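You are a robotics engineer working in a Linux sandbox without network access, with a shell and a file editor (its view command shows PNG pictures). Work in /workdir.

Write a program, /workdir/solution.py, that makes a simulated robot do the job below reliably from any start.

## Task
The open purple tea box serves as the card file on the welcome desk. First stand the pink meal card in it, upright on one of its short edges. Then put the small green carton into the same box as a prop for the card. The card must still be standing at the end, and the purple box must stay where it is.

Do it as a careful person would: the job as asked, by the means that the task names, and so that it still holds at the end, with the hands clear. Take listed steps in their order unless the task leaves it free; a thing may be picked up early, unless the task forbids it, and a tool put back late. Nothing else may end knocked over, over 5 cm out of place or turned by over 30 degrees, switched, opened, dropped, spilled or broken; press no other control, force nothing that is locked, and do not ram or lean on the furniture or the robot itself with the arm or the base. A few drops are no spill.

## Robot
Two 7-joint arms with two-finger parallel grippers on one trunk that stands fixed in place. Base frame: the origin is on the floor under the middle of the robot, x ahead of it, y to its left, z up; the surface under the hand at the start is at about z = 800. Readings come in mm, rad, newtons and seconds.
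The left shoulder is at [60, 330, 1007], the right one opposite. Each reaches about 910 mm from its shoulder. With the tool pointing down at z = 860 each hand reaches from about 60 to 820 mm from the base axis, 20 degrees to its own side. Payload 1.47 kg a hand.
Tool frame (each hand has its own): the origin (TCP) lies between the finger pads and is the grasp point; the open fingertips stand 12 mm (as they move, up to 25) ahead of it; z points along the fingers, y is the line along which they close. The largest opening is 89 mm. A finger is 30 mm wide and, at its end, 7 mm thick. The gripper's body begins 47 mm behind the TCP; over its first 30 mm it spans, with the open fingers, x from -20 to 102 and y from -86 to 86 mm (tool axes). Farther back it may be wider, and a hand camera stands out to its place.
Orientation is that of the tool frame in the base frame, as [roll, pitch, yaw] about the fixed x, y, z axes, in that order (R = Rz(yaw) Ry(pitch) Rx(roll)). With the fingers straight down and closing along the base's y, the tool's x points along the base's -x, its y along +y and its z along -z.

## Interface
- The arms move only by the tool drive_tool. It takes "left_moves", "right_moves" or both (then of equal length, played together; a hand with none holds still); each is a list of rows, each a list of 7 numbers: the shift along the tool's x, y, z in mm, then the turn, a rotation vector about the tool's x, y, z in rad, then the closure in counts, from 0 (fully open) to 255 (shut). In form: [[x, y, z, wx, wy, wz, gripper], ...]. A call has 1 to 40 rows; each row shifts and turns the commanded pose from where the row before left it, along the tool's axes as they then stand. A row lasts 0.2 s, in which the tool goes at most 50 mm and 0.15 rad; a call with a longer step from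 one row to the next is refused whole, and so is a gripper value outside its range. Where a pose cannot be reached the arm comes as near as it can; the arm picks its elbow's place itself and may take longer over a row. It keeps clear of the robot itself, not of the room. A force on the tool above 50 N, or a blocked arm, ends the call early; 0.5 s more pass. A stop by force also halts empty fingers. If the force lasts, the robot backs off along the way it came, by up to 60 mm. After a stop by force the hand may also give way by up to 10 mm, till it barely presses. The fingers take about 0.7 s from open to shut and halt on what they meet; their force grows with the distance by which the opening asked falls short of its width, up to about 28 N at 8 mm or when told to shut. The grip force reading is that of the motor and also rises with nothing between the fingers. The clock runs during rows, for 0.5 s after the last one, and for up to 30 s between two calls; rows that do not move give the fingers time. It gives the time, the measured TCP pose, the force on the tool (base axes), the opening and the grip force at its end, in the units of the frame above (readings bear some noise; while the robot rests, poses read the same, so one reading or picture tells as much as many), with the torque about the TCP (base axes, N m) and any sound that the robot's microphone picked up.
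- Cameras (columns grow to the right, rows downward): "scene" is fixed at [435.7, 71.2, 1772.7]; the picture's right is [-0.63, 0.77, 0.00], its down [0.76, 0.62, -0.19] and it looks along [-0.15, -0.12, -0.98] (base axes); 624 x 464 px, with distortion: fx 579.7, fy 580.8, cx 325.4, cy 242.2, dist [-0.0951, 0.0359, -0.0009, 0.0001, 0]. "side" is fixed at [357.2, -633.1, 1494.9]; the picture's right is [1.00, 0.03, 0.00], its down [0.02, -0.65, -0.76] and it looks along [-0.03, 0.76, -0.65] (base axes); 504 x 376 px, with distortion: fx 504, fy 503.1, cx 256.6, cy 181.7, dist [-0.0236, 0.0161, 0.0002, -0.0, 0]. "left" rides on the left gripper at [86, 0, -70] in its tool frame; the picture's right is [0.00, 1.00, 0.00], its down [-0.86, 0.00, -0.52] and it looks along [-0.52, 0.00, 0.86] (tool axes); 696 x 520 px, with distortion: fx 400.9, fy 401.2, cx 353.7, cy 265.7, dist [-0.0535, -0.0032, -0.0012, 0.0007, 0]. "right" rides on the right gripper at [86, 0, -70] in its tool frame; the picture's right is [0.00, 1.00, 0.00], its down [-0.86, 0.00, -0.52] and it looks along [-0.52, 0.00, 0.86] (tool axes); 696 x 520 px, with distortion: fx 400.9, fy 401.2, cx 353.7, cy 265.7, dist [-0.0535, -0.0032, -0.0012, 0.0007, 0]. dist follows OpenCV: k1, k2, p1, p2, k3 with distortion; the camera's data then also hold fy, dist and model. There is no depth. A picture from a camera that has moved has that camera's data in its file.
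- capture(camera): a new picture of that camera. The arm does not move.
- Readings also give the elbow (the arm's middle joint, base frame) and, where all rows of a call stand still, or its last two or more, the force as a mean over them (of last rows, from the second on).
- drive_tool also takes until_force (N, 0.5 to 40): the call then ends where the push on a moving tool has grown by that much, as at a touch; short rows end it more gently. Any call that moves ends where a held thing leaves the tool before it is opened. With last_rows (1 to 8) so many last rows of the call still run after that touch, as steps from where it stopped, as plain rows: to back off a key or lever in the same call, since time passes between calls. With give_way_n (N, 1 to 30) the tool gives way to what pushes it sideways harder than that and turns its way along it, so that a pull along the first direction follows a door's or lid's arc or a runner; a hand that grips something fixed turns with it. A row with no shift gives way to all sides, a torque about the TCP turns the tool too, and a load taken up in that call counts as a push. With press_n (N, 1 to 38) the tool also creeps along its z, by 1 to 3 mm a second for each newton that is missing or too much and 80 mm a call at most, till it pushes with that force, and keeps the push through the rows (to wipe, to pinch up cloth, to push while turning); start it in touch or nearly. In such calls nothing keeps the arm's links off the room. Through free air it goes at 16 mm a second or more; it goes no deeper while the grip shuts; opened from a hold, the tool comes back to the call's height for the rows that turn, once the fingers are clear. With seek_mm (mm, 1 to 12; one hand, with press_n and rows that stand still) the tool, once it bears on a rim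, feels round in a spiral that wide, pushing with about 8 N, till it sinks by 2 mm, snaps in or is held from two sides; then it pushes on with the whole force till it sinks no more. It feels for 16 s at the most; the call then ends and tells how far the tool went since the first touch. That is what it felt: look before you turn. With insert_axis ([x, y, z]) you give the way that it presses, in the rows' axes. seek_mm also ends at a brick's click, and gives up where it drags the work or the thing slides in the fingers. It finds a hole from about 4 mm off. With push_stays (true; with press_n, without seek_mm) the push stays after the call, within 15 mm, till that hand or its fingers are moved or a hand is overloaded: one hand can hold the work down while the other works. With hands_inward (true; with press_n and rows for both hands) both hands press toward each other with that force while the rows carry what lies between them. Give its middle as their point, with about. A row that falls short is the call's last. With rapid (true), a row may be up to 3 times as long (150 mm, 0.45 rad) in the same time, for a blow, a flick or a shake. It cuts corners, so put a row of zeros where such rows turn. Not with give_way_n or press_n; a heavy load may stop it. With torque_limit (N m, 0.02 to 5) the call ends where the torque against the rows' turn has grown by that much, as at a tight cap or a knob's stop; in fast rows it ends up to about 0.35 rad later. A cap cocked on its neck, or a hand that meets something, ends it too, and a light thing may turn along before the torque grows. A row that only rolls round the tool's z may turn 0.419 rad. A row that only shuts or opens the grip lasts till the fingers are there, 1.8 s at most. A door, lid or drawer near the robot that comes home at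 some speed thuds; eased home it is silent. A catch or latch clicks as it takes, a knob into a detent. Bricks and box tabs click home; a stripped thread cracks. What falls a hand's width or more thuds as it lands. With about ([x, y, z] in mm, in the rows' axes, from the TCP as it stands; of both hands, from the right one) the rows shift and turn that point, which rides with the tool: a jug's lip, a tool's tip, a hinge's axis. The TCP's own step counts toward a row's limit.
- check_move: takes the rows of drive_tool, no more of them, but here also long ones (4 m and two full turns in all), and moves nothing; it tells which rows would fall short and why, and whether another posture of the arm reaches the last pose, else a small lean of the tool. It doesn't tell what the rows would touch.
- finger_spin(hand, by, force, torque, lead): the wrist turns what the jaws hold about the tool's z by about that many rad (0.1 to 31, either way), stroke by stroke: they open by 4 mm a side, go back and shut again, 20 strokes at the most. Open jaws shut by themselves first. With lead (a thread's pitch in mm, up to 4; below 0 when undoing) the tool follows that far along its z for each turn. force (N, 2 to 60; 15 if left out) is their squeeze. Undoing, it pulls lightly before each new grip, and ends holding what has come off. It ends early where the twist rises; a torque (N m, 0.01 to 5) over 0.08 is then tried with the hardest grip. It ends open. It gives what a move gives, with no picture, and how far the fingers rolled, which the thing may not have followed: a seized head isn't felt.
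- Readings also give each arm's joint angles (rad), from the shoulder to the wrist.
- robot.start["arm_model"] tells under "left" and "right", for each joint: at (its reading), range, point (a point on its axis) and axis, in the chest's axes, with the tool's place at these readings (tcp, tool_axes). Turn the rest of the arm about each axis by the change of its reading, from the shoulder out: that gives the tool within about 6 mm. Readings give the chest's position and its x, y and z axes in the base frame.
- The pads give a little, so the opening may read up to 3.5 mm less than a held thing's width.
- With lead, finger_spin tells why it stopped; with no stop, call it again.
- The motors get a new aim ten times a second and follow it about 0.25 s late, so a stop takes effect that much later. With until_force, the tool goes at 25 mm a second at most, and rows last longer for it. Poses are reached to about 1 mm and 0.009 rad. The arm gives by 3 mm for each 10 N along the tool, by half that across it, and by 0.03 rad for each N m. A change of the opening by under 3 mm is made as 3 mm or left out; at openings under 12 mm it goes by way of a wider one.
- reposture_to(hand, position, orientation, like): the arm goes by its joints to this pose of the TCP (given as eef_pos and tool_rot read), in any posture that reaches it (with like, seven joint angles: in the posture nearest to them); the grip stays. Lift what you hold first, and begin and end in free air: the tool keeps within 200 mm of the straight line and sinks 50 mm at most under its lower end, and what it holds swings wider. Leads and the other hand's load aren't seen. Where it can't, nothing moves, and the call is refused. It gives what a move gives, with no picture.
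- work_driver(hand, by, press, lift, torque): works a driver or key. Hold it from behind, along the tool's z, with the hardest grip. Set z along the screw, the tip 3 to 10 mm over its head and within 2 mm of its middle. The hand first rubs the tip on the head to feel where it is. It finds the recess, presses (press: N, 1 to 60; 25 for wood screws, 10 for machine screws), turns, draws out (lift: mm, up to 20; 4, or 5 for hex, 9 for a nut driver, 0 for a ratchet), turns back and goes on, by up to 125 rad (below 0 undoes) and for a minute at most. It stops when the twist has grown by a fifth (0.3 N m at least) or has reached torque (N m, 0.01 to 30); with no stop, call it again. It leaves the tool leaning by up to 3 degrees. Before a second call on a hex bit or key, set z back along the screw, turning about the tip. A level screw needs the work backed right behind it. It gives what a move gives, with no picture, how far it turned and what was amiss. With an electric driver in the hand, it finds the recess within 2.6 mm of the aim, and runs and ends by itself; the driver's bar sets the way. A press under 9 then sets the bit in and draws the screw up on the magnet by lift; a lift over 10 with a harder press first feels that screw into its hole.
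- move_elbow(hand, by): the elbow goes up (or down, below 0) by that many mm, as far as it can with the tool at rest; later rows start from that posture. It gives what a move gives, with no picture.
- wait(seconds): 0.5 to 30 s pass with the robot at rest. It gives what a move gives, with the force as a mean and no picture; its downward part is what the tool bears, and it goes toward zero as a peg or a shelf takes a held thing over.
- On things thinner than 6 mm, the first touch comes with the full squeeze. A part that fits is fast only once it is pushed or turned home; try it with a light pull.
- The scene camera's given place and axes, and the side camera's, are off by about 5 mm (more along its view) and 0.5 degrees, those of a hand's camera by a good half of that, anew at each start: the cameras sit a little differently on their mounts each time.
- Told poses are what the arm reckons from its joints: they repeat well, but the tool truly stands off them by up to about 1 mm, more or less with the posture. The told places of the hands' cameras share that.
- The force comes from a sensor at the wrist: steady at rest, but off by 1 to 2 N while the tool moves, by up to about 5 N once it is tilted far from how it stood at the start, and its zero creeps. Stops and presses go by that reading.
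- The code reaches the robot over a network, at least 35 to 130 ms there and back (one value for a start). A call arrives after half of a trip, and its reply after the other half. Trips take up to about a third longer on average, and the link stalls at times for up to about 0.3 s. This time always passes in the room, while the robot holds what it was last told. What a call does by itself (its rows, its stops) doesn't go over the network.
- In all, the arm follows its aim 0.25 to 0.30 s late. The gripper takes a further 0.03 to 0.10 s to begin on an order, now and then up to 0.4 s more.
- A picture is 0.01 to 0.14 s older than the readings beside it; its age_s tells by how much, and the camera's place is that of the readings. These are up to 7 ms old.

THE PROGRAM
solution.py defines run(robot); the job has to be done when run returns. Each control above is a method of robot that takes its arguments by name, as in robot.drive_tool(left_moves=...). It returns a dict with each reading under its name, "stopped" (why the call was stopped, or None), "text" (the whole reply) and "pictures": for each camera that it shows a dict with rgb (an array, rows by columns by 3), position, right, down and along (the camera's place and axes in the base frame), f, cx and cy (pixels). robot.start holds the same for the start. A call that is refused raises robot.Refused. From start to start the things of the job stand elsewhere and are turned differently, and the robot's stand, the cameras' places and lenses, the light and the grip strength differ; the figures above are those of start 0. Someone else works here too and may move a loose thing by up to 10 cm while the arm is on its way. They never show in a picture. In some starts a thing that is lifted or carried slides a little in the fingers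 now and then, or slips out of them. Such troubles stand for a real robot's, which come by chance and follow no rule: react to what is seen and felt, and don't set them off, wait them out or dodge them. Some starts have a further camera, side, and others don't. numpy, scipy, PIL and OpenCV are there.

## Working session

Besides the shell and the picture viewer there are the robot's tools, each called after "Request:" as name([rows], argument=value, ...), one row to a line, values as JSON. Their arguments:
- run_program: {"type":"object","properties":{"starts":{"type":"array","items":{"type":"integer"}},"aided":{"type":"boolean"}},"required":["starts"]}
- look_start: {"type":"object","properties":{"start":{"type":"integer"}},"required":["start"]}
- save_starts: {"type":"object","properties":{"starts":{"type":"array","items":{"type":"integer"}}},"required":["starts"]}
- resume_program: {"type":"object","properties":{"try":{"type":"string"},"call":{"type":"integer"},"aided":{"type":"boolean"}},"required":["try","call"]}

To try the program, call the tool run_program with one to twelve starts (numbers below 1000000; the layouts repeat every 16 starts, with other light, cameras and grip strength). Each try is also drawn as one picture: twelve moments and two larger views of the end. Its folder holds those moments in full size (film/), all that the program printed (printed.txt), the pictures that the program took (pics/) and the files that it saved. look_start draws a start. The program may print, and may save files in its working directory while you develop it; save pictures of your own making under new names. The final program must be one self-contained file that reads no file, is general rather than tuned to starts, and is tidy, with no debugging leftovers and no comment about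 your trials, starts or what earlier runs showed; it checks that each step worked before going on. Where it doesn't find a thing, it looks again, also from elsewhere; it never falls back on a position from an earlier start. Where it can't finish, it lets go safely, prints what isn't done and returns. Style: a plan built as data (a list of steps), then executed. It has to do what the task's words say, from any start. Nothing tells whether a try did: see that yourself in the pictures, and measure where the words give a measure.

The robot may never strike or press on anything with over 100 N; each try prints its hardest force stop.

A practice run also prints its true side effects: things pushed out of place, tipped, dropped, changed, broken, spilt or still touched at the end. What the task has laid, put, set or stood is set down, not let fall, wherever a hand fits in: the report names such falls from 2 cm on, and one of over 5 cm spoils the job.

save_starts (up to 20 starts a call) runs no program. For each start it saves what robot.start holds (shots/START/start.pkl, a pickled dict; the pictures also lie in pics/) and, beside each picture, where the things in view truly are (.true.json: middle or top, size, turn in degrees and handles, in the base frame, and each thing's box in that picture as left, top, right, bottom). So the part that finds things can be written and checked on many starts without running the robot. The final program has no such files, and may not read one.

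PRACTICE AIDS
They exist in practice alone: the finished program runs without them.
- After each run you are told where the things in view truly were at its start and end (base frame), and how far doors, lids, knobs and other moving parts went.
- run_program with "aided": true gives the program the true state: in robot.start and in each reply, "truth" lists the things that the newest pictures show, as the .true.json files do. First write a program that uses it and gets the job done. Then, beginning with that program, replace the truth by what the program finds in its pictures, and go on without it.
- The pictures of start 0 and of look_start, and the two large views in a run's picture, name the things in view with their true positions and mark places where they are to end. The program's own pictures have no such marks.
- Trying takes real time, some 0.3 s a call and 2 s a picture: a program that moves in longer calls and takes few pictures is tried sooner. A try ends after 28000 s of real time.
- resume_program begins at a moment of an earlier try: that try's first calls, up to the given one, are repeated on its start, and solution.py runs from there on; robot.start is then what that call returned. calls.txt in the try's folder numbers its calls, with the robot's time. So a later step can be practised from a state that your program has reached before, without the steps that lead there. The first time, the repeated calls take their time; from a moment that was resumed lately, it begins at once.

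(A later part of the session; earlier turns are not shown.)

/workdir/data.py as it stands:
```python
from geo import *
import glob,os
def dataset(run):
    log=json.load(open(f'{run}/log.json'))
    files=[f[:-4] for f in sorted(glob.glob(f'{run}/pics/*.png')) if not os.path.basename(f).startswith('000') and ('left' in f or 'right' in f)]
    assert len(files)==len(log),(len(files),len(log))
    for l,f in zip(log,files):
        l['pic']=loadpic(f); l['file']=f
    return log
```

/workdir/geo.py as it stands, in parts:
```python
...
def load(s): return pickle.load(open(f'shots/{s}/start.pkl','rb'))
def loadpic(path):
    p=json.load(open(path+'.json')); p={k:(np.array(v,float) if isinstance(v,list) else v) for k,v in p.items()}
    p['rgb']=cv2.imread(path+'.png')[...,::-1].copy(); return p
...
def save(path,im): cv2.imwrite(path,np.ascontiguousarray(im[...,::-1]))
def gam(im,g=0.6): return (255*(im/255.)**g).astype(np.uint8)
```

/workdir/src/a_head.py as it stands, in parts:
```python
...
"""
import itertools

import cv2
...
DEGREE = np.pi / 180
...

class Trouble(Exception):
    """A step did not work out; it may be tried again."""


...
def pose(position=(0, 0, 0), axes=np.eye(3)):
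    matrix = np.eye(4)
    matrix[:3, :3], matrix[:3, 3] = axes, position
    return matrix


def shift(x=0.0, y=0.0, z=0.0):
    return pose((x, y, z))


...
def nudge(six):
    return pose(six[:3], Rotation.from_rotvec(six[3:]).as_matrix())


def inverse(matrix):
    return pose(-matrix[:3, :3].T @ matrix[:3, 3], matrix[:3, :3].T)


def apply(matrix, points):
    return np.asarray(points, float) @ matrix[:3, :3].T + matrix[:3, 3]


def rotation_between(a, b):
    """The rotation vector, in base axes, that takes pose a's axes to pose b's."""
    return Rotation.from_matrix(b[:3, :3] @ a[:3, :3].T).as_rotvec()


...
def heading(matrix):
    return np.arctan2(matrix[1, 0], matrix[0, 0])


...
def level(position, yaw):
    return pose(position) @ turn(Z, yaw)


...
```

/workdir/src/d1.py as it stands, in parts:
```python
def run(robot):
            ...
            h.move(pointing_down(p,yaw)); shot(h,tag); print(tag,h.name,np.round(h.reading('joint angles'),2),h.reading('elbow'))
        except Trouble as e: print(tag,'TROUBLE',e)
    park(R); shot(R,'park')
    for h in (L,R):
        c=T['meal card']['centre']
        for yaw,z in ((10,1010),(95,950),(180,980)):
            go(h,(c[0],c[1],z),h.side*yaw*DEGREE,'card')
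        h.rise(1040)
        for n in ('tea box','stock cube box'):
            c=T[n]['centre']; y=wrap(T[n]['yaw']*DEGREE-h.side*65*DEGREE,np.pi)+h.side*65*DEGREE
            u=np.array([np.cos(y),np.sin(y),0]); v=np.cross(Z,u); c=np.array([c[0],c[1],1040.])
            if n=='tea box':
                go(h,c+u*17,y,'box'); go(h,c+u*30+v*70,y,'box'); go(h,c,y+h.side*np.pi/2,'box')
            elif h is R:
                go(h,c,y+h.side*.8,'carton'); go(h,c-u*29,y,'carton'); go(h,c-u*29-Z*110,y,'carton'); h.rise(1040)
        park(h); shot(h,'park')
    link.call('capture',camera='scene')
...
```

View /workdir/pics/ds0.png

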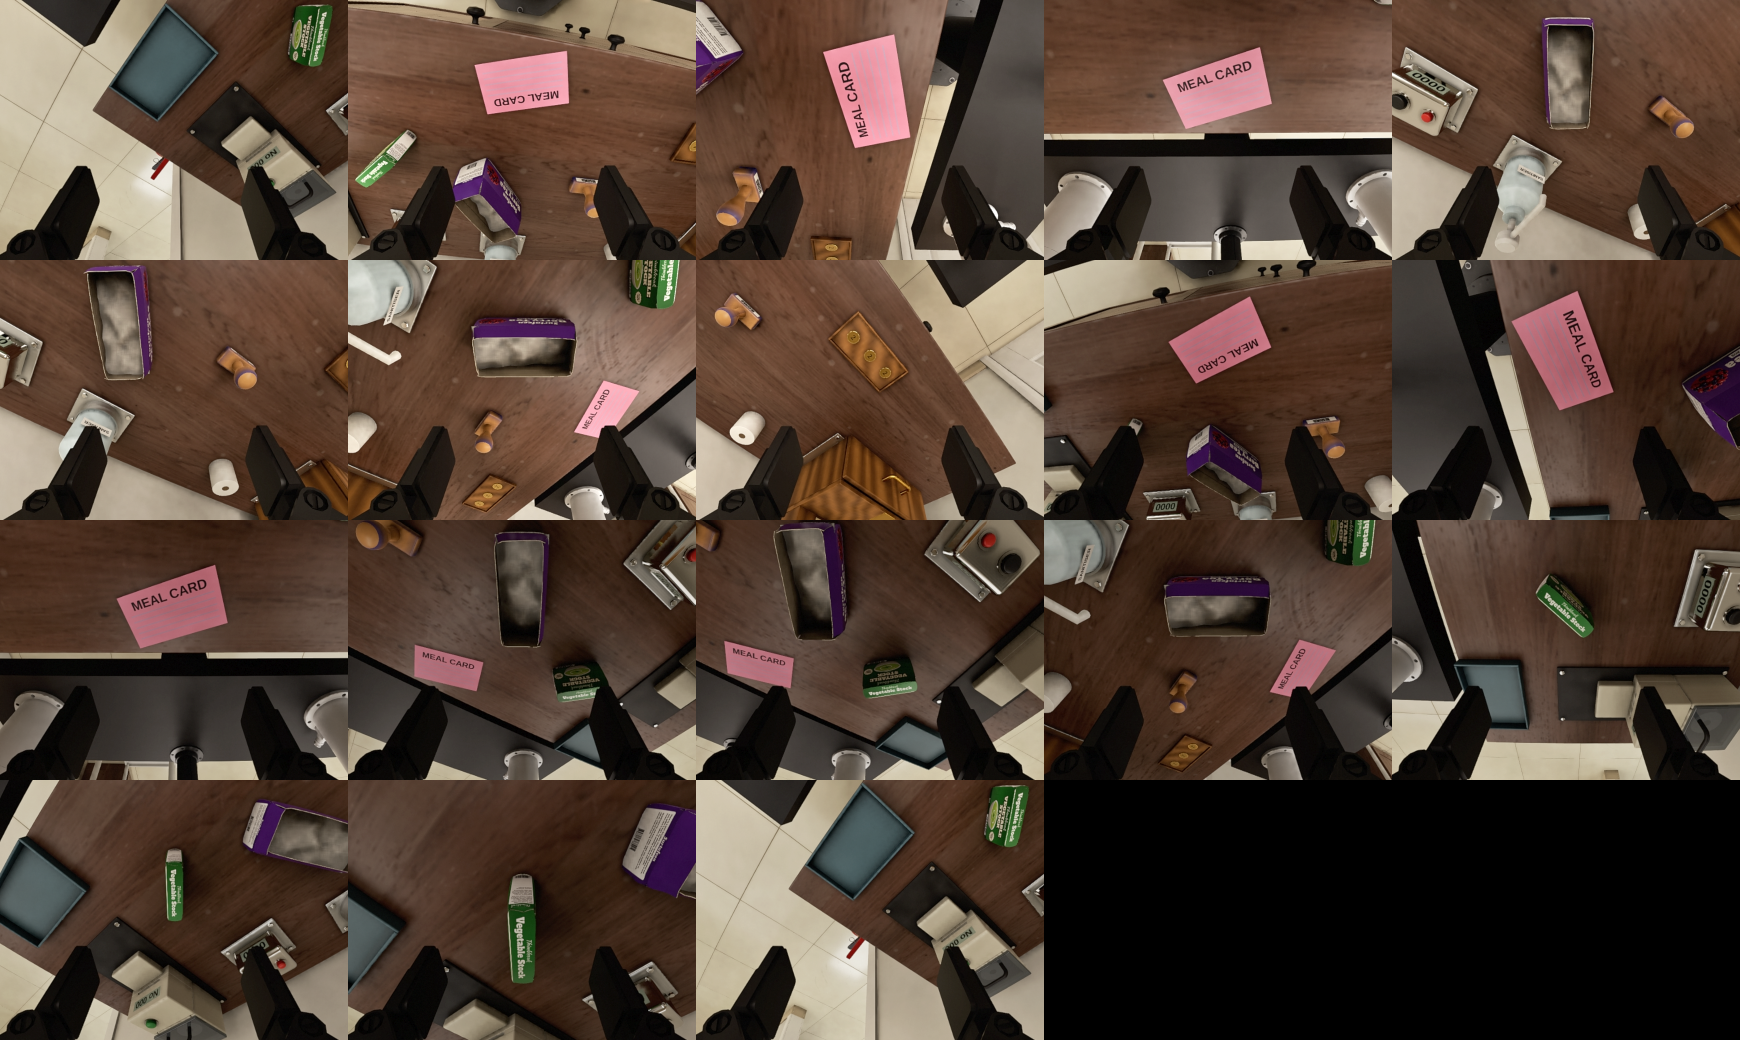

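```bash
cd /workdir && python -c "
from data import *
for s in range(16):
    st=load(s); print(s,[(k,p.get('model'),p['rgb'].shape[:2],round(p['f'])) for k,p in st['pictures'].items()], np.round(st['pictures']['scene']['position']))
for S in (0,1,3,6,8,10):
    D=dataset(f'runs/013_start{S}'); seen={}
    for i,d in enumerate(D):
        for n,t in d['truth'].items():
            k=(tuple(t['centre']),t['yaw'])
            if n in seen and seen[n]!=k: print(S,i,d['tag'],n,seen[n],k)
            seen[n]=k
    print(S,len(D),[d['tag'][:3]+d['hand'][0] for d in D])
"
cat > src/b_vision.py <<'EOF'


# ---------------------------------------------------------------- seeing

def sample(image, pixels):
    """The image's values at these pixels, and zero outside it."""
    flat = np.float32(pixels).reshape(-1, 1, 2)
    parts = [cv2.remap(image, part, None, cv2.INTER_LINEAR) for part in np.split(flat, range(30000, len(flat), 30000))]
    return np.concatenate(parts).reshape(pixels.shape[:-1] + image.shape[2:])


class View:
    """A picture with its camera, and the colours of the job's things in it."""

    def __init__(self, picture, error=np.eye(4)):
        axes = np.column_stack([picture[name] for name in ("right", "down", "along")])
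        self.camera = pose(picture["position"], axes) @ error
        self.focal = np.array([picture["f"], picture.get("fy", picture["f"])])
        self.middle = np.array([picture["cx"], picture["cy"]])
        self.dist = np.array(picture.get("dist", np.zeros(5)), float)
        self.rgb = cv2.GaussianBlur(np.float32(picture["rgb"]), (0, 0), 0.7)
        logs = np.log(cv2.GaussianBlur(self.rgb, (0, 0), 0.8) + 6)
        self.red, self.blue = logs[..., 0] - logs[..., 1], logs[..., 2] - logs[..., 1]
        self.light = logs.mean(axis=-1)
        red, blue, light = self.red, self.blue, self.light
        self.colours = {
            "pink": (red > 0.22) & (blue > -0.06) & (red + blue > 0.3) & (blue < 0.6 * red) & (light > 3.5),
            "purple": (red > 0.25) & (blue > 0.3) & (blue > 0.6 * red),
            "green": (red < -0.15) & (blue < -0.25) & (red + blue < -0.6),
        }

    def project(self, points, error=np.eye(4)):
        local = apply(inverse(self.camera @ error), points)
        x, y = np.moveaxis(local[..., :2] / np.maximum(local[..., 2:], 1e-3), -1, 0)
        k1, k2, p1, p2, k3 = self.dist
        r2 = np.minimum(x * x + y * y, 2.0)
        gain = 1 + r2 * (k1 + r2 * (k2 + r2 * k3))
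        bent = np.stack([x * gain + 2 * p1 * x * y + p2 * (r2 + 2 * x * x),
                         y * gain + 2 * p2 * x * y + p1 * (r2 + 2 * y * y)], axis=-1)
        return np.clip(bent * self.focal + self.middle, -5000, 5000)

    def on_level(self, pixels, height):
        """Where the rays through these pixels meet a level plane."""
        bent = ((np.asarray(pixels, float) - self.middle) / self.focal).reshape(-1, 1, 2)
        straight = cv2.undistortPoints(bent, np.eye(3), self.dist).reshape(-1, 2)
        rays = np.c_[straight, np.ones(len(straight))] @ self.camera[:3, :3].T
        return self.camera[:3, 3] + rays * (height - self.camera[2, 3]) / np.minimum(rays[:, 2:], -1e-3)
EOF
cat > v0.py <<'EOF'
from data import *
exec(open('src/a_head.py').read()+open('src/b_vision.py').read())
def overlay(v):
    im=gam(np.uint8(v.rgb),.7)//2
    for k,c in (('pink',(255,0,128)),('purple',(0,128,255)),('green',(0,255,0))): im[v.colours[k]]=c
    return im
def montage(ims,n,f,path):
    ims=[cv2.resize(i,(int(696*f),int(520*f)),interpolation=cv2.INTER_AREA) for i in ims]
    while len(ims)%n: ims.append(ims[0]*0)
    save(path,np.vstack([np.hstack(ims[i:i+n]) for i in range(0,len(ims),n)]))
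if __name__=='__main__':
    ims=[]
    for S in (0,1,3,6,8,10):
        D=dataset(f'runs/013_start{S}')
        f=sorted(glob.glob(f'runs/013_start{S}/pics/*scene.png'))[-1][:-4]
        ims+=[overlay(View(loadpic(f)))]+[overlay(View(D[i]['pic'])) for i in (1,3,6,-6,-3)]
    montage(ims,6,.42,'pics/masks.png')
EOF
python v0.py
```

```text
0 [('scene', 'radial', (464, 624), 580), ('right', 'radial', (520, 696), 401), ('left', 'radial', (520, 696), 401), ('side', 'radial', (376, 504), 504)] [ 436.   71. 1773.]
1 [('scene', 'radial', (464, 624), 496), ('right', 'radial', (520, 696), 401), ('left', 'radial', (520, 696), 401), ('side', 'radial', (376, 504), 504)] [ 566.   77. 1782.]
2 [('scene', 'radial', (464, 624), 580), ('right', 'radial', (520, 696), 401), ('left', 'radial', (520, 696), 401), ('side', 'radial', (376, 504), 468)] [ 421.   79. 2088.]
3 [('scene', 'radial', (464, 624), 580), ('right', 'radial', (520, 696), 401), ('left', 'radial', (520, 696), 401), ('side', 'radial', (376, 504), 504)] [ 394. -199. 1740.]
4 [('scene', 'radial', (464, 624), 547), ('right', 'radial', (520, 696), 401), ('left', 'radial', (520, 696), 401), ('side', 'radial', (376, 504), 504)] [ 447.   23. 1748.]
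5 [('scene', 'radial', (464, 624), 580), ('right', 'radial', (520, 696), 401), ('left', 'radial', (520, 696), 401), ('side', 'radial', (376, 504), 504)] [ 554.  200. 1738.]
6 [('scene', 'radial', (464, 624), 552), ('right', 'radial', (520, 696), 401), ('left', 'radial', (520, 696), 401), ('side', 'radial', (376, 504), 504)] [ 413.  109. 1739.]
7 [('scene', 'radial', (464, 624), 580), ('right', 'radial', (520, 696), 401), ('left', 'radial', (520, 696), 401), ('side', 'radial', (376, 504), 504)] [ 364.  138. 1780.]
8 [('scene', 'radial', (464, 624), 580), ('right', 'radial', (520, 696), 401), ('left', 'radial', (520, 696), 401), ('side', 'radial', (376, 504), 492)] [ 306. -136. 1746.]
9 [('scene', 'radial', (464, 624), 580), ('right', 'radial', (520, 696), 401), ('left', 'radial', (520, 696), 401), ('side', 'radial', (376, 504), 473)] [ 389. -164. 1798.]
10 [('scene', 'radial', (464, 624), 580), ('right', 'radial', (520, 696), 401), ('left', 'radial', (520, 696), 401), ('side', 'radial', (376, 504), 504)] [  37. -151. 1717.]
11 [('scene', 'radial', (464, 624), 445), ('right', 'radial', (520, 696), 401), ('left', 'radial', (520, 696), 401), ('side', 'radial', (376, 504), 445)] [ 109.  108. 1750.]
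12 [('scene', 'radial', (464, 624), 518), ('right', 'radial', (520, 696), 401), ('left', 'radial', (520, 696), 401), ('side', 'radial', (376, 504), 400)] [ 538.  -83. 1757.]
13 [('scene', 'radial', (464, 624), 580), ('right', 'radial', (520, 696), 401), ('left', 'radial', (520, 696), 401), ('side', 'radial', (376, 504), 435)] [ 394.  164. 1772.]
14 [('scene', 'radial', (464, 624), 521), ('right', 'radial', (520, 696), 401), ('left', 'radial', (520, 696), 401), ('side', 'radial', (376, 504), 504)] [ 602.  -76. 1737.]
15 [('scene', 'radial', (464, 624), 544), ('right', 'radial', (520, 696), 401), ('left', 'radial', (520, 696), 401), ('side', 'radial', (376, 504), 504)] [  79. -215. 1728.]Traceback (most recent call last):
  File "<string>", line 9, in <module>
    k=(tuple(t['centre']),t['yaw'])
                          ~^^^^^^^
KeyError: 'yaw'
```

View /workdir/pics/masks.png

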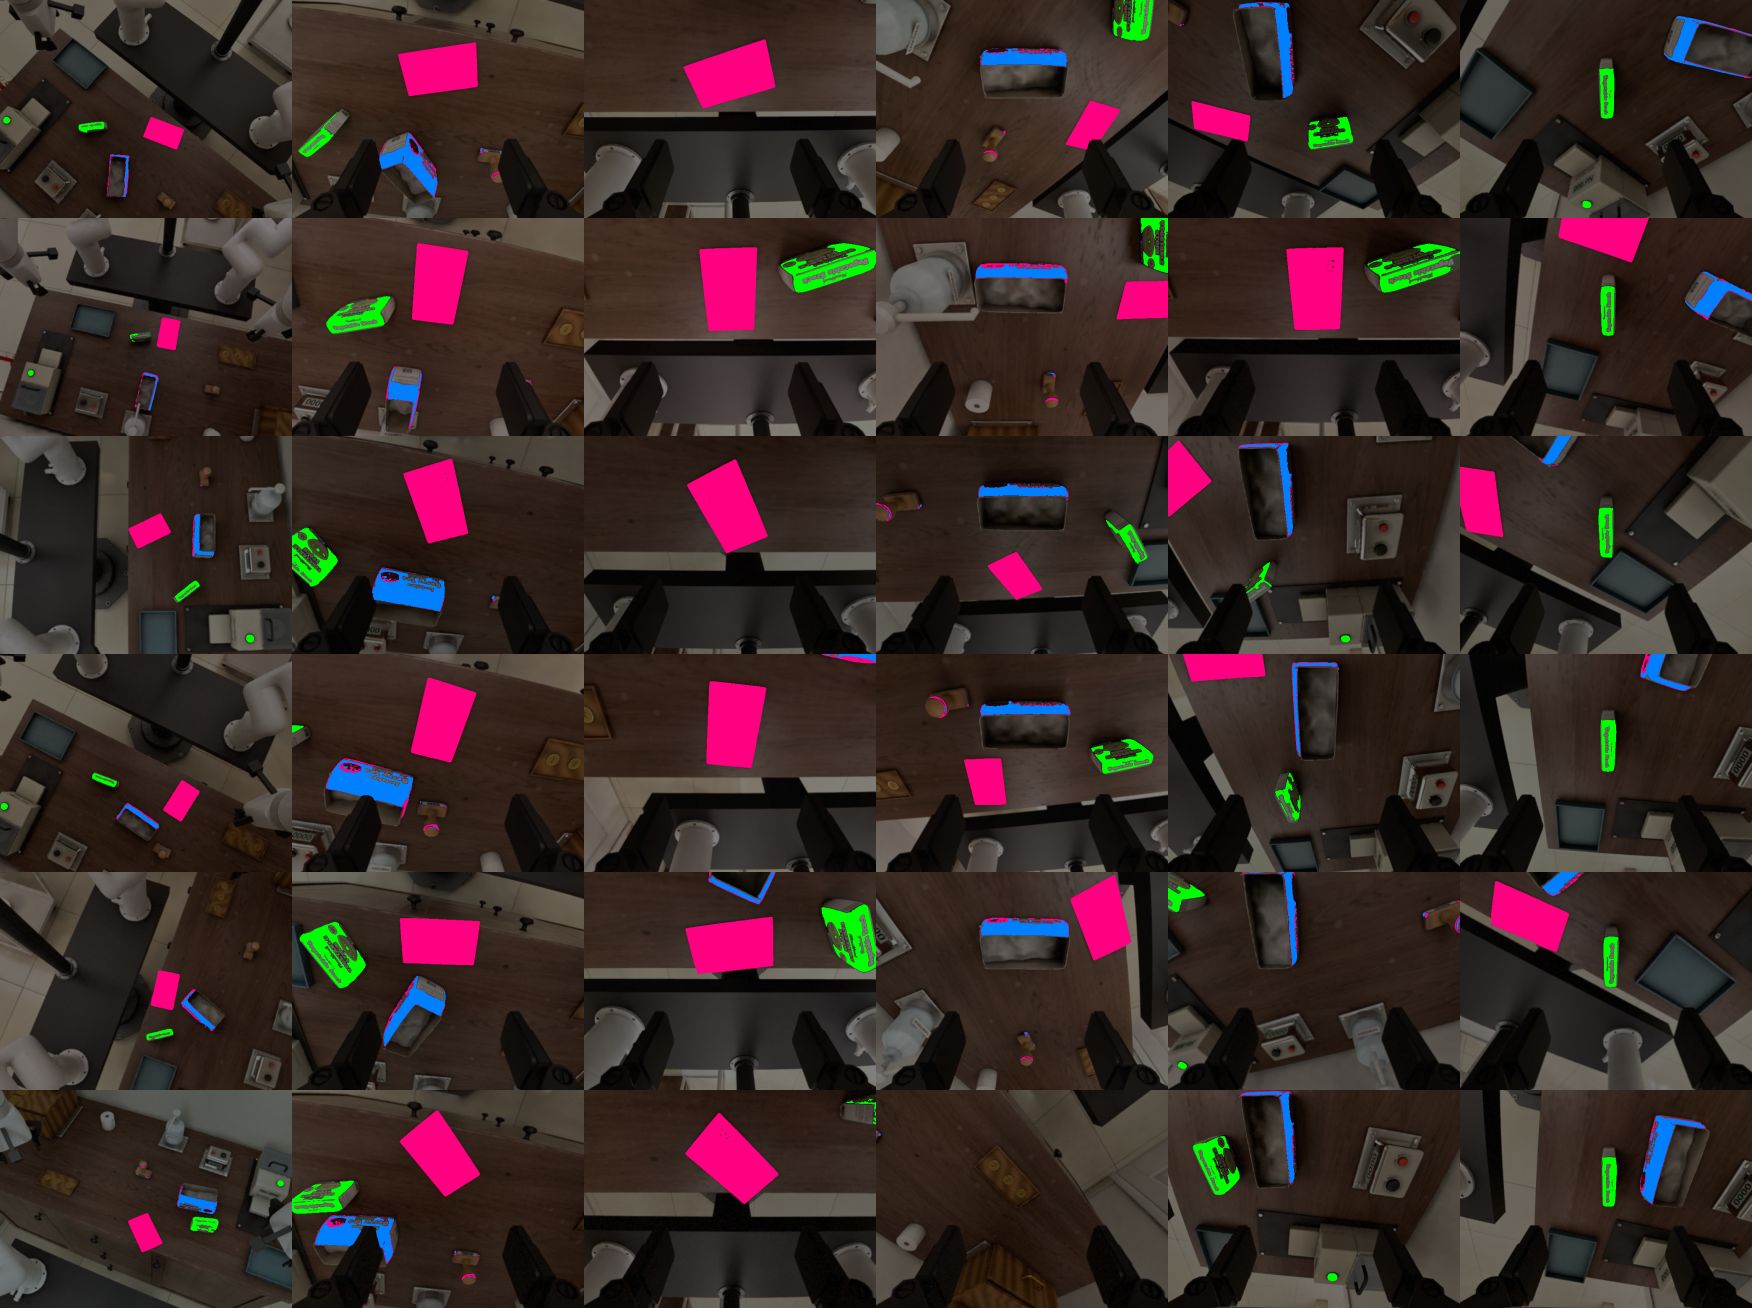

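```bash
cd /workdir && cat >> src/b_vision.py <<'EOF'


def outline(size, eye):
    """Points on the edges that bound a block as seen from eye, with each edge's direction."""
    half, found = np.array(size) / 2, []
    for along, a, b in ((0, 1, 2), (1, 2, 0), (2, 0, 1)):
        for side_a, side_b in itertools.product((-1, 1), repeat=2):
            if (side_a * eye[a] > half[a]) != (side_b * eye[b] > half[b]):
                for run in np.arange(4 - half[along], half[along] - 3.9, 3):
                    point = np.zeros(3)
                    point[[along, a, b]] = run, side_a * half[a], side_b * half[b]
                    found.append((point, np.eye(3)[along]))
    return np.array(found).reshape(-1, 2, 3).transpose(1, 0, 2)


def cross_sections(view, place, points, directions, reach):
    """Pixels along short lines that cross an outline outward, and the lines' directions."""
    spots = view.project(apply(place, points))
    tangents = view.project(apply(place, points + directions)) - spots
    normals = tangents[:, ::-1] * (1, -1) / (np.linalg.norm(tangents, axis=1, keepdims=True) + 1e-9)
    normals *= np.sign(np.sum((spots - spots.mean(axis=0)) * normals, axis=1))[:, None]
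    offsets = np.arange(-2 * reach - 10, 2 * reach + 11) / 2
    return spots[:, None] + offsets[:, None] * normals[:, None], normals


def strongest(strength, lines, least):
    """On each line the pixel where the strength peaks, and whether it is strong enough there."""
    rows = np.arange(len(lines))
    best = 10 + np.argmax(strength[:, 10:-10], axis=1)
    before, peak, after = (strength[rows, best + step] for step in (-1, 0, 1))
    part = np.clip((after - before) / np.maximum(4 * peak - 2 * before - 2 * after, 1e-6), -0.5, 0.5)
    pixels = lines[rows, best] + part[:, None] * (lines[:, 1] - lines[:, 0])
    return pixels, (peak > least) & (peak >= before) & (peak >= after)


def colour_edges(view, thing, place, reach):
    """Matches a thing's outline with where its colour ends in the picture."""
    points, directions = outline(thing.size, apply(inverse(place), view.camera[:3, 3]))
    lines, normals = cross_sections(view, place, points, directions, reach)
    rgb = sample(view.rgb, lines)
    own = sample(np.float32(view.colours[thing.colour]), lines)
    change = np.linalg.norm(np.roll(rgb, 2, axis=1) - np.roll(rgb, -2, axis=1), axis=-1)
    ends = np.roll(own, 6, axis=1) * (1 - np.roll(own, -8, axis=1)) * (np.roll(rgb, -8, axis=1).sum(axis=-1) > 0)
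    pixels, found = strongest(change * (ends > 0.5), lines, 8)
    return points[found], directions[found], normals[found], pixels[found]


def fit(views, thing, place, freedom, camera_freedom=np.zeros(6), reaches=(14, 8, 4, 2.5), edges=colour_edges):
    """Fits a thing's pose to its edges in the views, and if that is left free, the views' common camera error.

    A freedom holds the expected error of each of the six parts of a pose, the thing's in base axes.
    Gives the pose, the camera error and the length in mm of well-matched edge along each of the thing's axes.
    """
    spread = np.r_[freedom, camera_freedom]
    free = spread > 0

    def unpack(guess):
        six = np.zeros(12)
        six[free] = guess * spread[free]
        moved = nudge(six[:6]) @ pose(axes=place[:3, :3])
        return shift(*place[:3, 3]) @ moved, nudge(six[6:])

    def misses(guess):
        trial, error = unpack(guess)
        return np.concatenate([np.sum((view.project(apply(trial, points), error) - pixels) * normals, axis=1)
                               for view, (points, _, normals, pixels) in zip(views, matches)])

    guess = np.zeros(free.sum())
    for reach in reaches:
        trial, error = unpack(guess)
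        matches = [edges(view.corrected(error), thing, trial, reach) for view in views]
        soft = reach / 4

        def costs(guess):
            miss = misses(guess)
            return np.r_[0.5 * np.sign(miss) * soft * np.sqrt(np.log1p((miss / soft) ** 2)), guess]
        guess = least_squares(costs, guess, max_nfev=20).x
    directions = np.concatenate([match[1] for match in matches])
    return *unpack(guess), 3 * directions[np.abs(misses(guess)) < 1.5].sum(axis=0)
EOF
python - <<'EOF'
import re
s=open('/workdir/src/b_vision.py').read()
s=s.replace('''    def project(self, points, error''','''    def corrected(self, error):
        twin = copy.copy(self)
        twin.camera = self.camera @ error
        return twin

    def project(self, points, error''')
open('/workdir/src/b_vision.py','w').write(s)
s=open('/workdir/src/a_head.py').read()
s=s.replace("import itertools\n","import copy\nimport itertools\nfrom typing import NamedTuple\n")
s=s.replace('''class Trouble(Exception):''','''class Thing(NamedTuple):
    name: str
    colour: str
    size: tuple


CARD = Thing("card", "pink", (127.0, 76.0, 2.0))
BOX = Thing("box", "purple", (140.0, 66.0, 78.0))
CARTON = Thing("carton", "green", (88.0, 24.0, 72.0))


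class Trouble(Exception):''')
open('/workdir/src/a_head.py','w').write(s)
EOF
cat > v1.py <<'EOF'
from v0 import *
import time,pickle
np.set_printoptions(precision=2,suppress=True,linewidth=200)
def tp(t): return level(t['centre'],t['yaw']*DEGREE)
def six(m): return np.r_[m[:3,3],rotation_between(np.eye(4),m)/DEGREE]
if __name__=='__main__':
  cal={}
  for S in (0,1,3,6,8,10):
    D=dataset(f'runs/013_start{S}')
    for h in ('left','right'):
        d=[x for x in D if x['tag']=='card' and x['hand']==h]; V=[View(x['pic']) for x in d]; T=tp(d[0]['truth']['meal card'])
        t=time.time()
        raw=[fit([v],CARD,T,[10,10,0,0,0,.1])[0] for v in V]
        P,E,sup=fit(V,CARD,T,[10,10,0,0,0,.1],[3,3,3,.006,.006,.006])
        cal[S,h]=E
        V=[v.corrected(E) for v in V]
        one=[fit([v],CARD,T,[10,10,0,0,0,.1])[0] for v in V]
        print(S,h,len(V),'err',(P[:2,3]-T[:2,3]),round((heading(P)-heading(T))/DEGREE,2),'cam',six(E),sup,'raw',np.array([r[:2,3]-T[:2,3] for r in raw]).ravel(),'one',np.array([r[:2,3]-P[:2,3] for r in one]).ravel(),round(time.time()-t,1))
  pickle.dump(cal,open('cal.pkl','wb'))
EOF
python v1.py
```

```text
0 left 3 err [-0.42  0.02] 0.02 cam [ 0.79 -0.04 -7.01 -0.09  0.28  0.14] [720. 414.   0.] raw [ 2.46 -3.21  1.83  3.1  -2.87  3.37] one [ 0.03 -0.04 -0.03  0.01  0.02  0.02] 0.2
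0 right 3 err [0.71 0.88] 0.05 cam [ 4.83 -0.6  -4.22 -0.07  0.02 -0.12] [720. 414.   0.] raw [ 1.7  -4.45 -4.32 -0.83 -1.06  6.06] one [ 0.06  0.07 -0.09  0.01  0.07 -0.08] 0.2
1 left 3 err [-0.07 -0.71] -0.47 cam [ 4.71 -1.5   2.67 -0.18  0.18 -0.  ] [720. 414.   0.] raw [ 0.29 -6.47  6.22 -0.04  0.44  4.56] one [-0.02  0.01  0.04  0.01 -0.02 -0.01] 0.2
1 right 3 err [-0.07  0.21] -0.36 cam [ 1.68 -2.78 -2.32 -0.47 -0.01 -0.03] [720. 414.   0.] raw [ 0.62 -1.43 -1.97 -1.36 -1.4   1.86] one [-0.08  0.1  -0.02 -0.18  0.07  0.05] 0.2
3 left 3 err [-0.82 -0.33] -0.54 cam [ 2.78  0.37 -1.1  -0.16  0.14  0.02] [720. 414.   0.] raw [-0.95 -3.82  2.76 -0.65 -0.12  3.02] one [-0.04 -0.    0.04  0.02 -0.02 -0.02] 0.2
3 right 3 err [-0.83  0.32] -0.17 cam [ 2.01 -6.09 -2.59 -0.13  0.43  0.19] [720. 414.   0.] raw [ 4.12 -5.24 -5.11 -5.7  -7.02  4.64] one [-0.22 -0.08  0.16 -0.06 -0.03  0.1 ] 0.2
6 left 3 err [-0.06  0.42] -0.2 cam [-0.82  1.23  0.91  0.16  0.07  0.08] [720. 414.   0.] raw [-0.61  0.67 -0.56 -0.43  0.66  0.07] one [ 0.14 -0.   -0.11 -0.06  0.01  0.06] 0.2
6 right 3 err [-0.87  1.42] -0.12 cam [ 0.98 -1.11  4.13 -0.15  0.07  0.02] [720. 414.   0.] raw [-2.62  0.65 -3.22  2.38  0.61  3.18] one [-0.06 -0.    0.04 -0.02 -0.01  0.02] 0.2
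8 left 3 err [-0.12 -0.05] -0.55 cam [-1.44  0.55 -4.48 -0.02  0.46  0.3 ] [717. 414.   0.] raw [ 0.92 -0.72  0.89  1.47 -1.09  2.03] one [ 0.09 -0.23 -0.12  0.04  0.07  0.06] 0.2
8 right 3 err [-0.22 -0.07] -0.1 cam [-1.13  3.13 -0.29 -0.09 -0.24 -0.1 ] [708. 414.   0.] raw [-3.13  2.84  2.05  2.88  3.12 -2.12] one [ 0.06 -0.01 -0.07  0.08  0.01 -0.11] 0.2
10 left 3 err [-0.39  0.12] 0.32 cam [-0.78  4.25 -2.26 -0.15 -0.01  0.02] [720. 414.   0.] raw [-4.04  0.56 -0.41 -3.21  3.05 -1.04] one [ 0.01  0.02 -0.01 -0.02 -0.01  0.02] 0.2
10 right 3 err [0.19 0.31] 0.39 cam [ 1.28  0.79 -7.32 -0.37  0.06  0.01] [720. 408.   0.] raw [ 0.73 -0.58 -1.72 -0.89 -0.88  1.43] one [-0.07  0.01  0.02 -0.07  0.03  0.09] 0.2
```

```bash
cd /workdir && cat > v2.py <<'EOF'
from v1 import *
cal=pickle.load(open('cal.pkl','rb'))
def rect(v,T,z,hu,hv,s=4):
    U,Vv=np.meshgrid(np.arange(-hu*s,hu*s)/s,-np.arange(-hv*s,hv*s)/s)
    P=apply(T,np.stack([U,Vv,U*0+z],-1))
    return gam(np.uint8(sample(v.rgb,v.project(P))),.6)
def mark(im,a,b,s=4,c=(0,255,255)):
    h,w=im.shape[:2]
    for sg in (-1,1):
        im[::8,int(w/2+sg*a*s)]=c; im[int(h/2+sg*b*s),::8]=c
    return im
if __name__=='__main__':
    ims=[]
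    for S in (0,3,8):
        D=dataset(f'runs/013_start{S}')
        for d in [x for x in D if x['tag']=='box'][:6]:
            v=View(d['pic'],cal[S,d['hand']]); T=tp(d['truth']['tea box'])
            im=mark(rect(v,T,39,78,42,3),70,33,3); e=apply(inverse(T),v.camera[:3,3])
            cv2.putText(im,str(e.round()),(5,15),0,.5,(255,255,0)); ims.append(im)
    save('pics/rim.png',np.vstack([np.hstack(ims[i:i+3]) for i in range(0,len(ims)//3*3,3)]))
EOF
python v2.py
```

```text
(no output)
```

View /workdir/pics/rim.png

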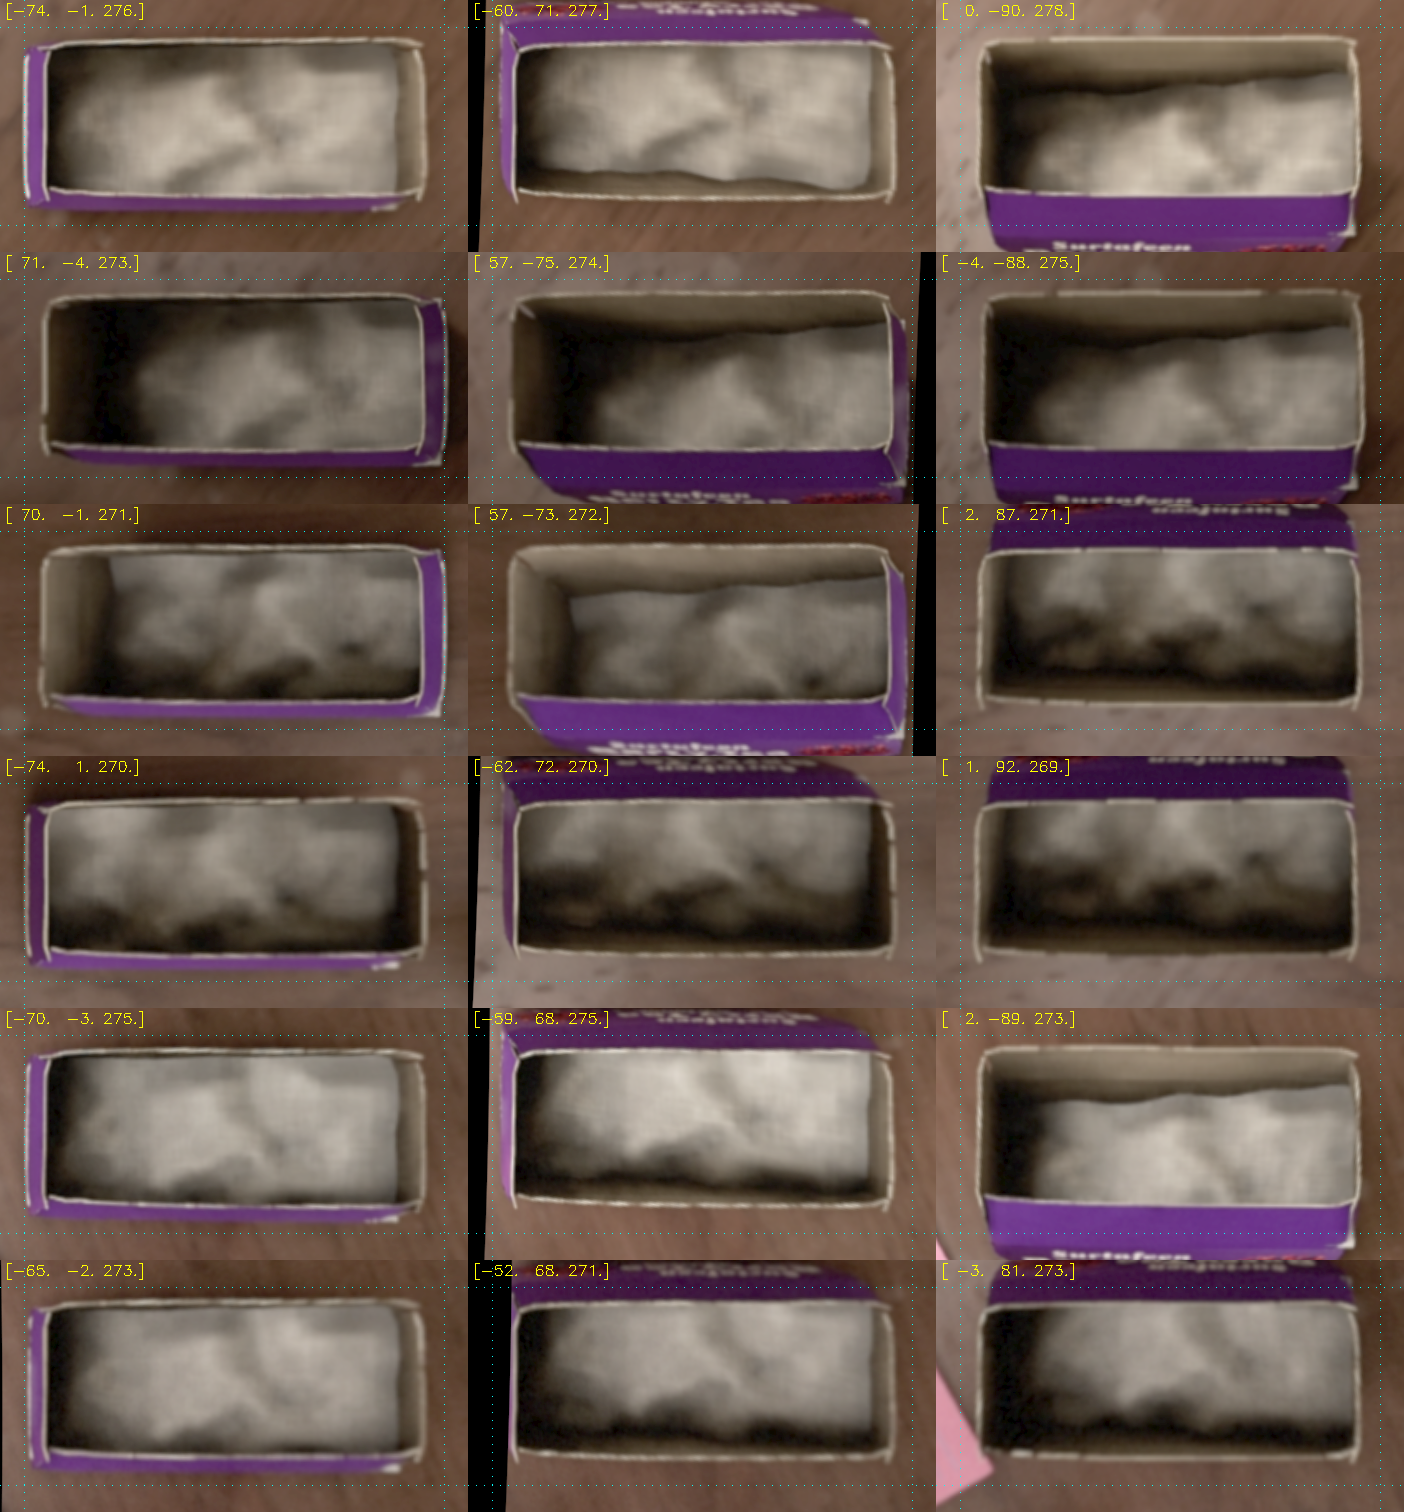

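```bash
cd /workdir && cat > v3.py <<'EOF'
from v2 import *
obs={}
for S in (0,1,3,6,8,10):
    D=dataset(f'runs/013_start{S}')
    for d in [x for x in D if x['tag']=='box']:
        v=View(d['pic'],cal[S,d['hand']]); T=tp(d['truth']['tea box']); e=apply(inverse(T),v.camera[:3,3])
        L=np.log(v.rgb.mean(-1)+6)
        for side,(ax,base,runs) in dict(vp=(1,28,range(-50,51,20)),vm=(1,-23.5,range(-50,51,20)),up=(0,63,(-12,2,16)),um=(0,-62.5,(-12,2,16))).items():
            for r in runs:
                t=np.arange(-7,7.01,.1); P=np.zeros((len(t),9,3)); P[...,ax]=base+t[:,None]; P[...,1-ax]=r+np.arange(-4,5); P[...,2]=39
                l=sample(L,v.project(apply(T,P))).mean(1)
                rid=np.minimum(l-np.roll(l,18),l-np.roll(l,-18))[20:-20]; k=np.argmax(rid)
                if rid[k]>.08: obs.setdefault((side,r),[]).append((base+t[20+k],e[ax],e[2],rid[k]))
for k,o in obs.items():
    o=np.array(o); s=(o[:,0]-o[:,1])/(o[:,2]-39)
    r=least_squares(lambda p:p[0]-s*p[1]-o[:,0],[o[:,0].mean(),1],loss='soft_l1',f_scale=.5)
    print(k,len(o),'pos,depth',r.x,'rms',round(r.fun.std(),2),'ridge',np.percentile(o[:,3],[5,50]))
ims=[]
for S in (0,1,3,6,8,10):
    D=dataset(f'runs/013_start{S}')
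    for d in [x for x in D if x['tag']=='carton']:
        v=View(d['pic'],cal[S,d['hand']]); T=tp(d['truth']['stock cube box'])
        im=mark(rect(v,T,36,60,24,4),44,12,4); e=apply(inverse(T),v.camera[:3,3])
        cv2.putText(im,str(e.round()),(5,15),0,.5,(255,255,0)); ims.append(im)
save('pics/rim.png',np.vstack([np.hstack(ims[i:i+3]) for i in range(0,len(ims)//3*3,3)]))
EOF
python v3.py
```

```text
('vp', -50) 32 pos,depth [27.15 -2.33] rms 0.73 ridge [0.2  0.68]
('vp', -30) 31 pos,depth [27.54 -2.3 ] rms 0.65 ridge [0.14 0.41]
('vp', -10) 30 pos,depth [27.76 -2.09] rms 0.55 ridge [0.14 0.44]
('vp', 10) 27 pos,depth [27.51 -2.28] rms 0.52 ridge [0.14 0.41]
('vp', 30) 29 pos,depth [27.8  -1.82] rms 0.49 ridge [0.12 0.35]
('vp', 50) 31 pos,depth [27.92 -1.82] rms 0.43 ridge [0.1  0.47]
('vm', -50) 32 pos,depth [-22.68  -1.13] rms 0.75 ridge [0.15 0.46]
('vm', -30) 29 pos,depth [-23.38  -1.23] rms 0.68 ridge [0.15 0.43]
('vm', -10) 28 pos,depth [-23.6   -1.33] rms 0.59 ridge [0.1  0.45]
('vm', 10) 29 pos,depth [-23.72  -0.99] rms 0.54 ridge [0.17 0.36]
('vm', 30) 28 pos,depth [-23.6   -0.91] rms 0.51 ridge [0.14 0.44]
('vm', 50) 31 pos,depth [-23.66  -0.95] rms 1.55 ridge [0.1  0.46]
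('up', -12) 32 pos,depth [62.29 -1.53] rms 0.55 ridge [0.37 0.53]
('up', 2) 30 pos,depth [62.09 -1.27] rms 0.58 ridge [0.29 0.51]
('up', 16) 32 pos,depth [61.67 -1.24] rms 0.58 ridge [0.3  0.55]
('um', -12) 32 pos,depth [-63.48  -1.58] rms 0.58 ridge [0.17 0.5 ]
('um', 2) 31 pos,depth [-63.24  -1.56] rms 0.58 ridge [0.14 0.55]
('um', 16) 31 pos,depth [-63.15  -1.74] rms 0.57 ridge [0.16 0.57]
```

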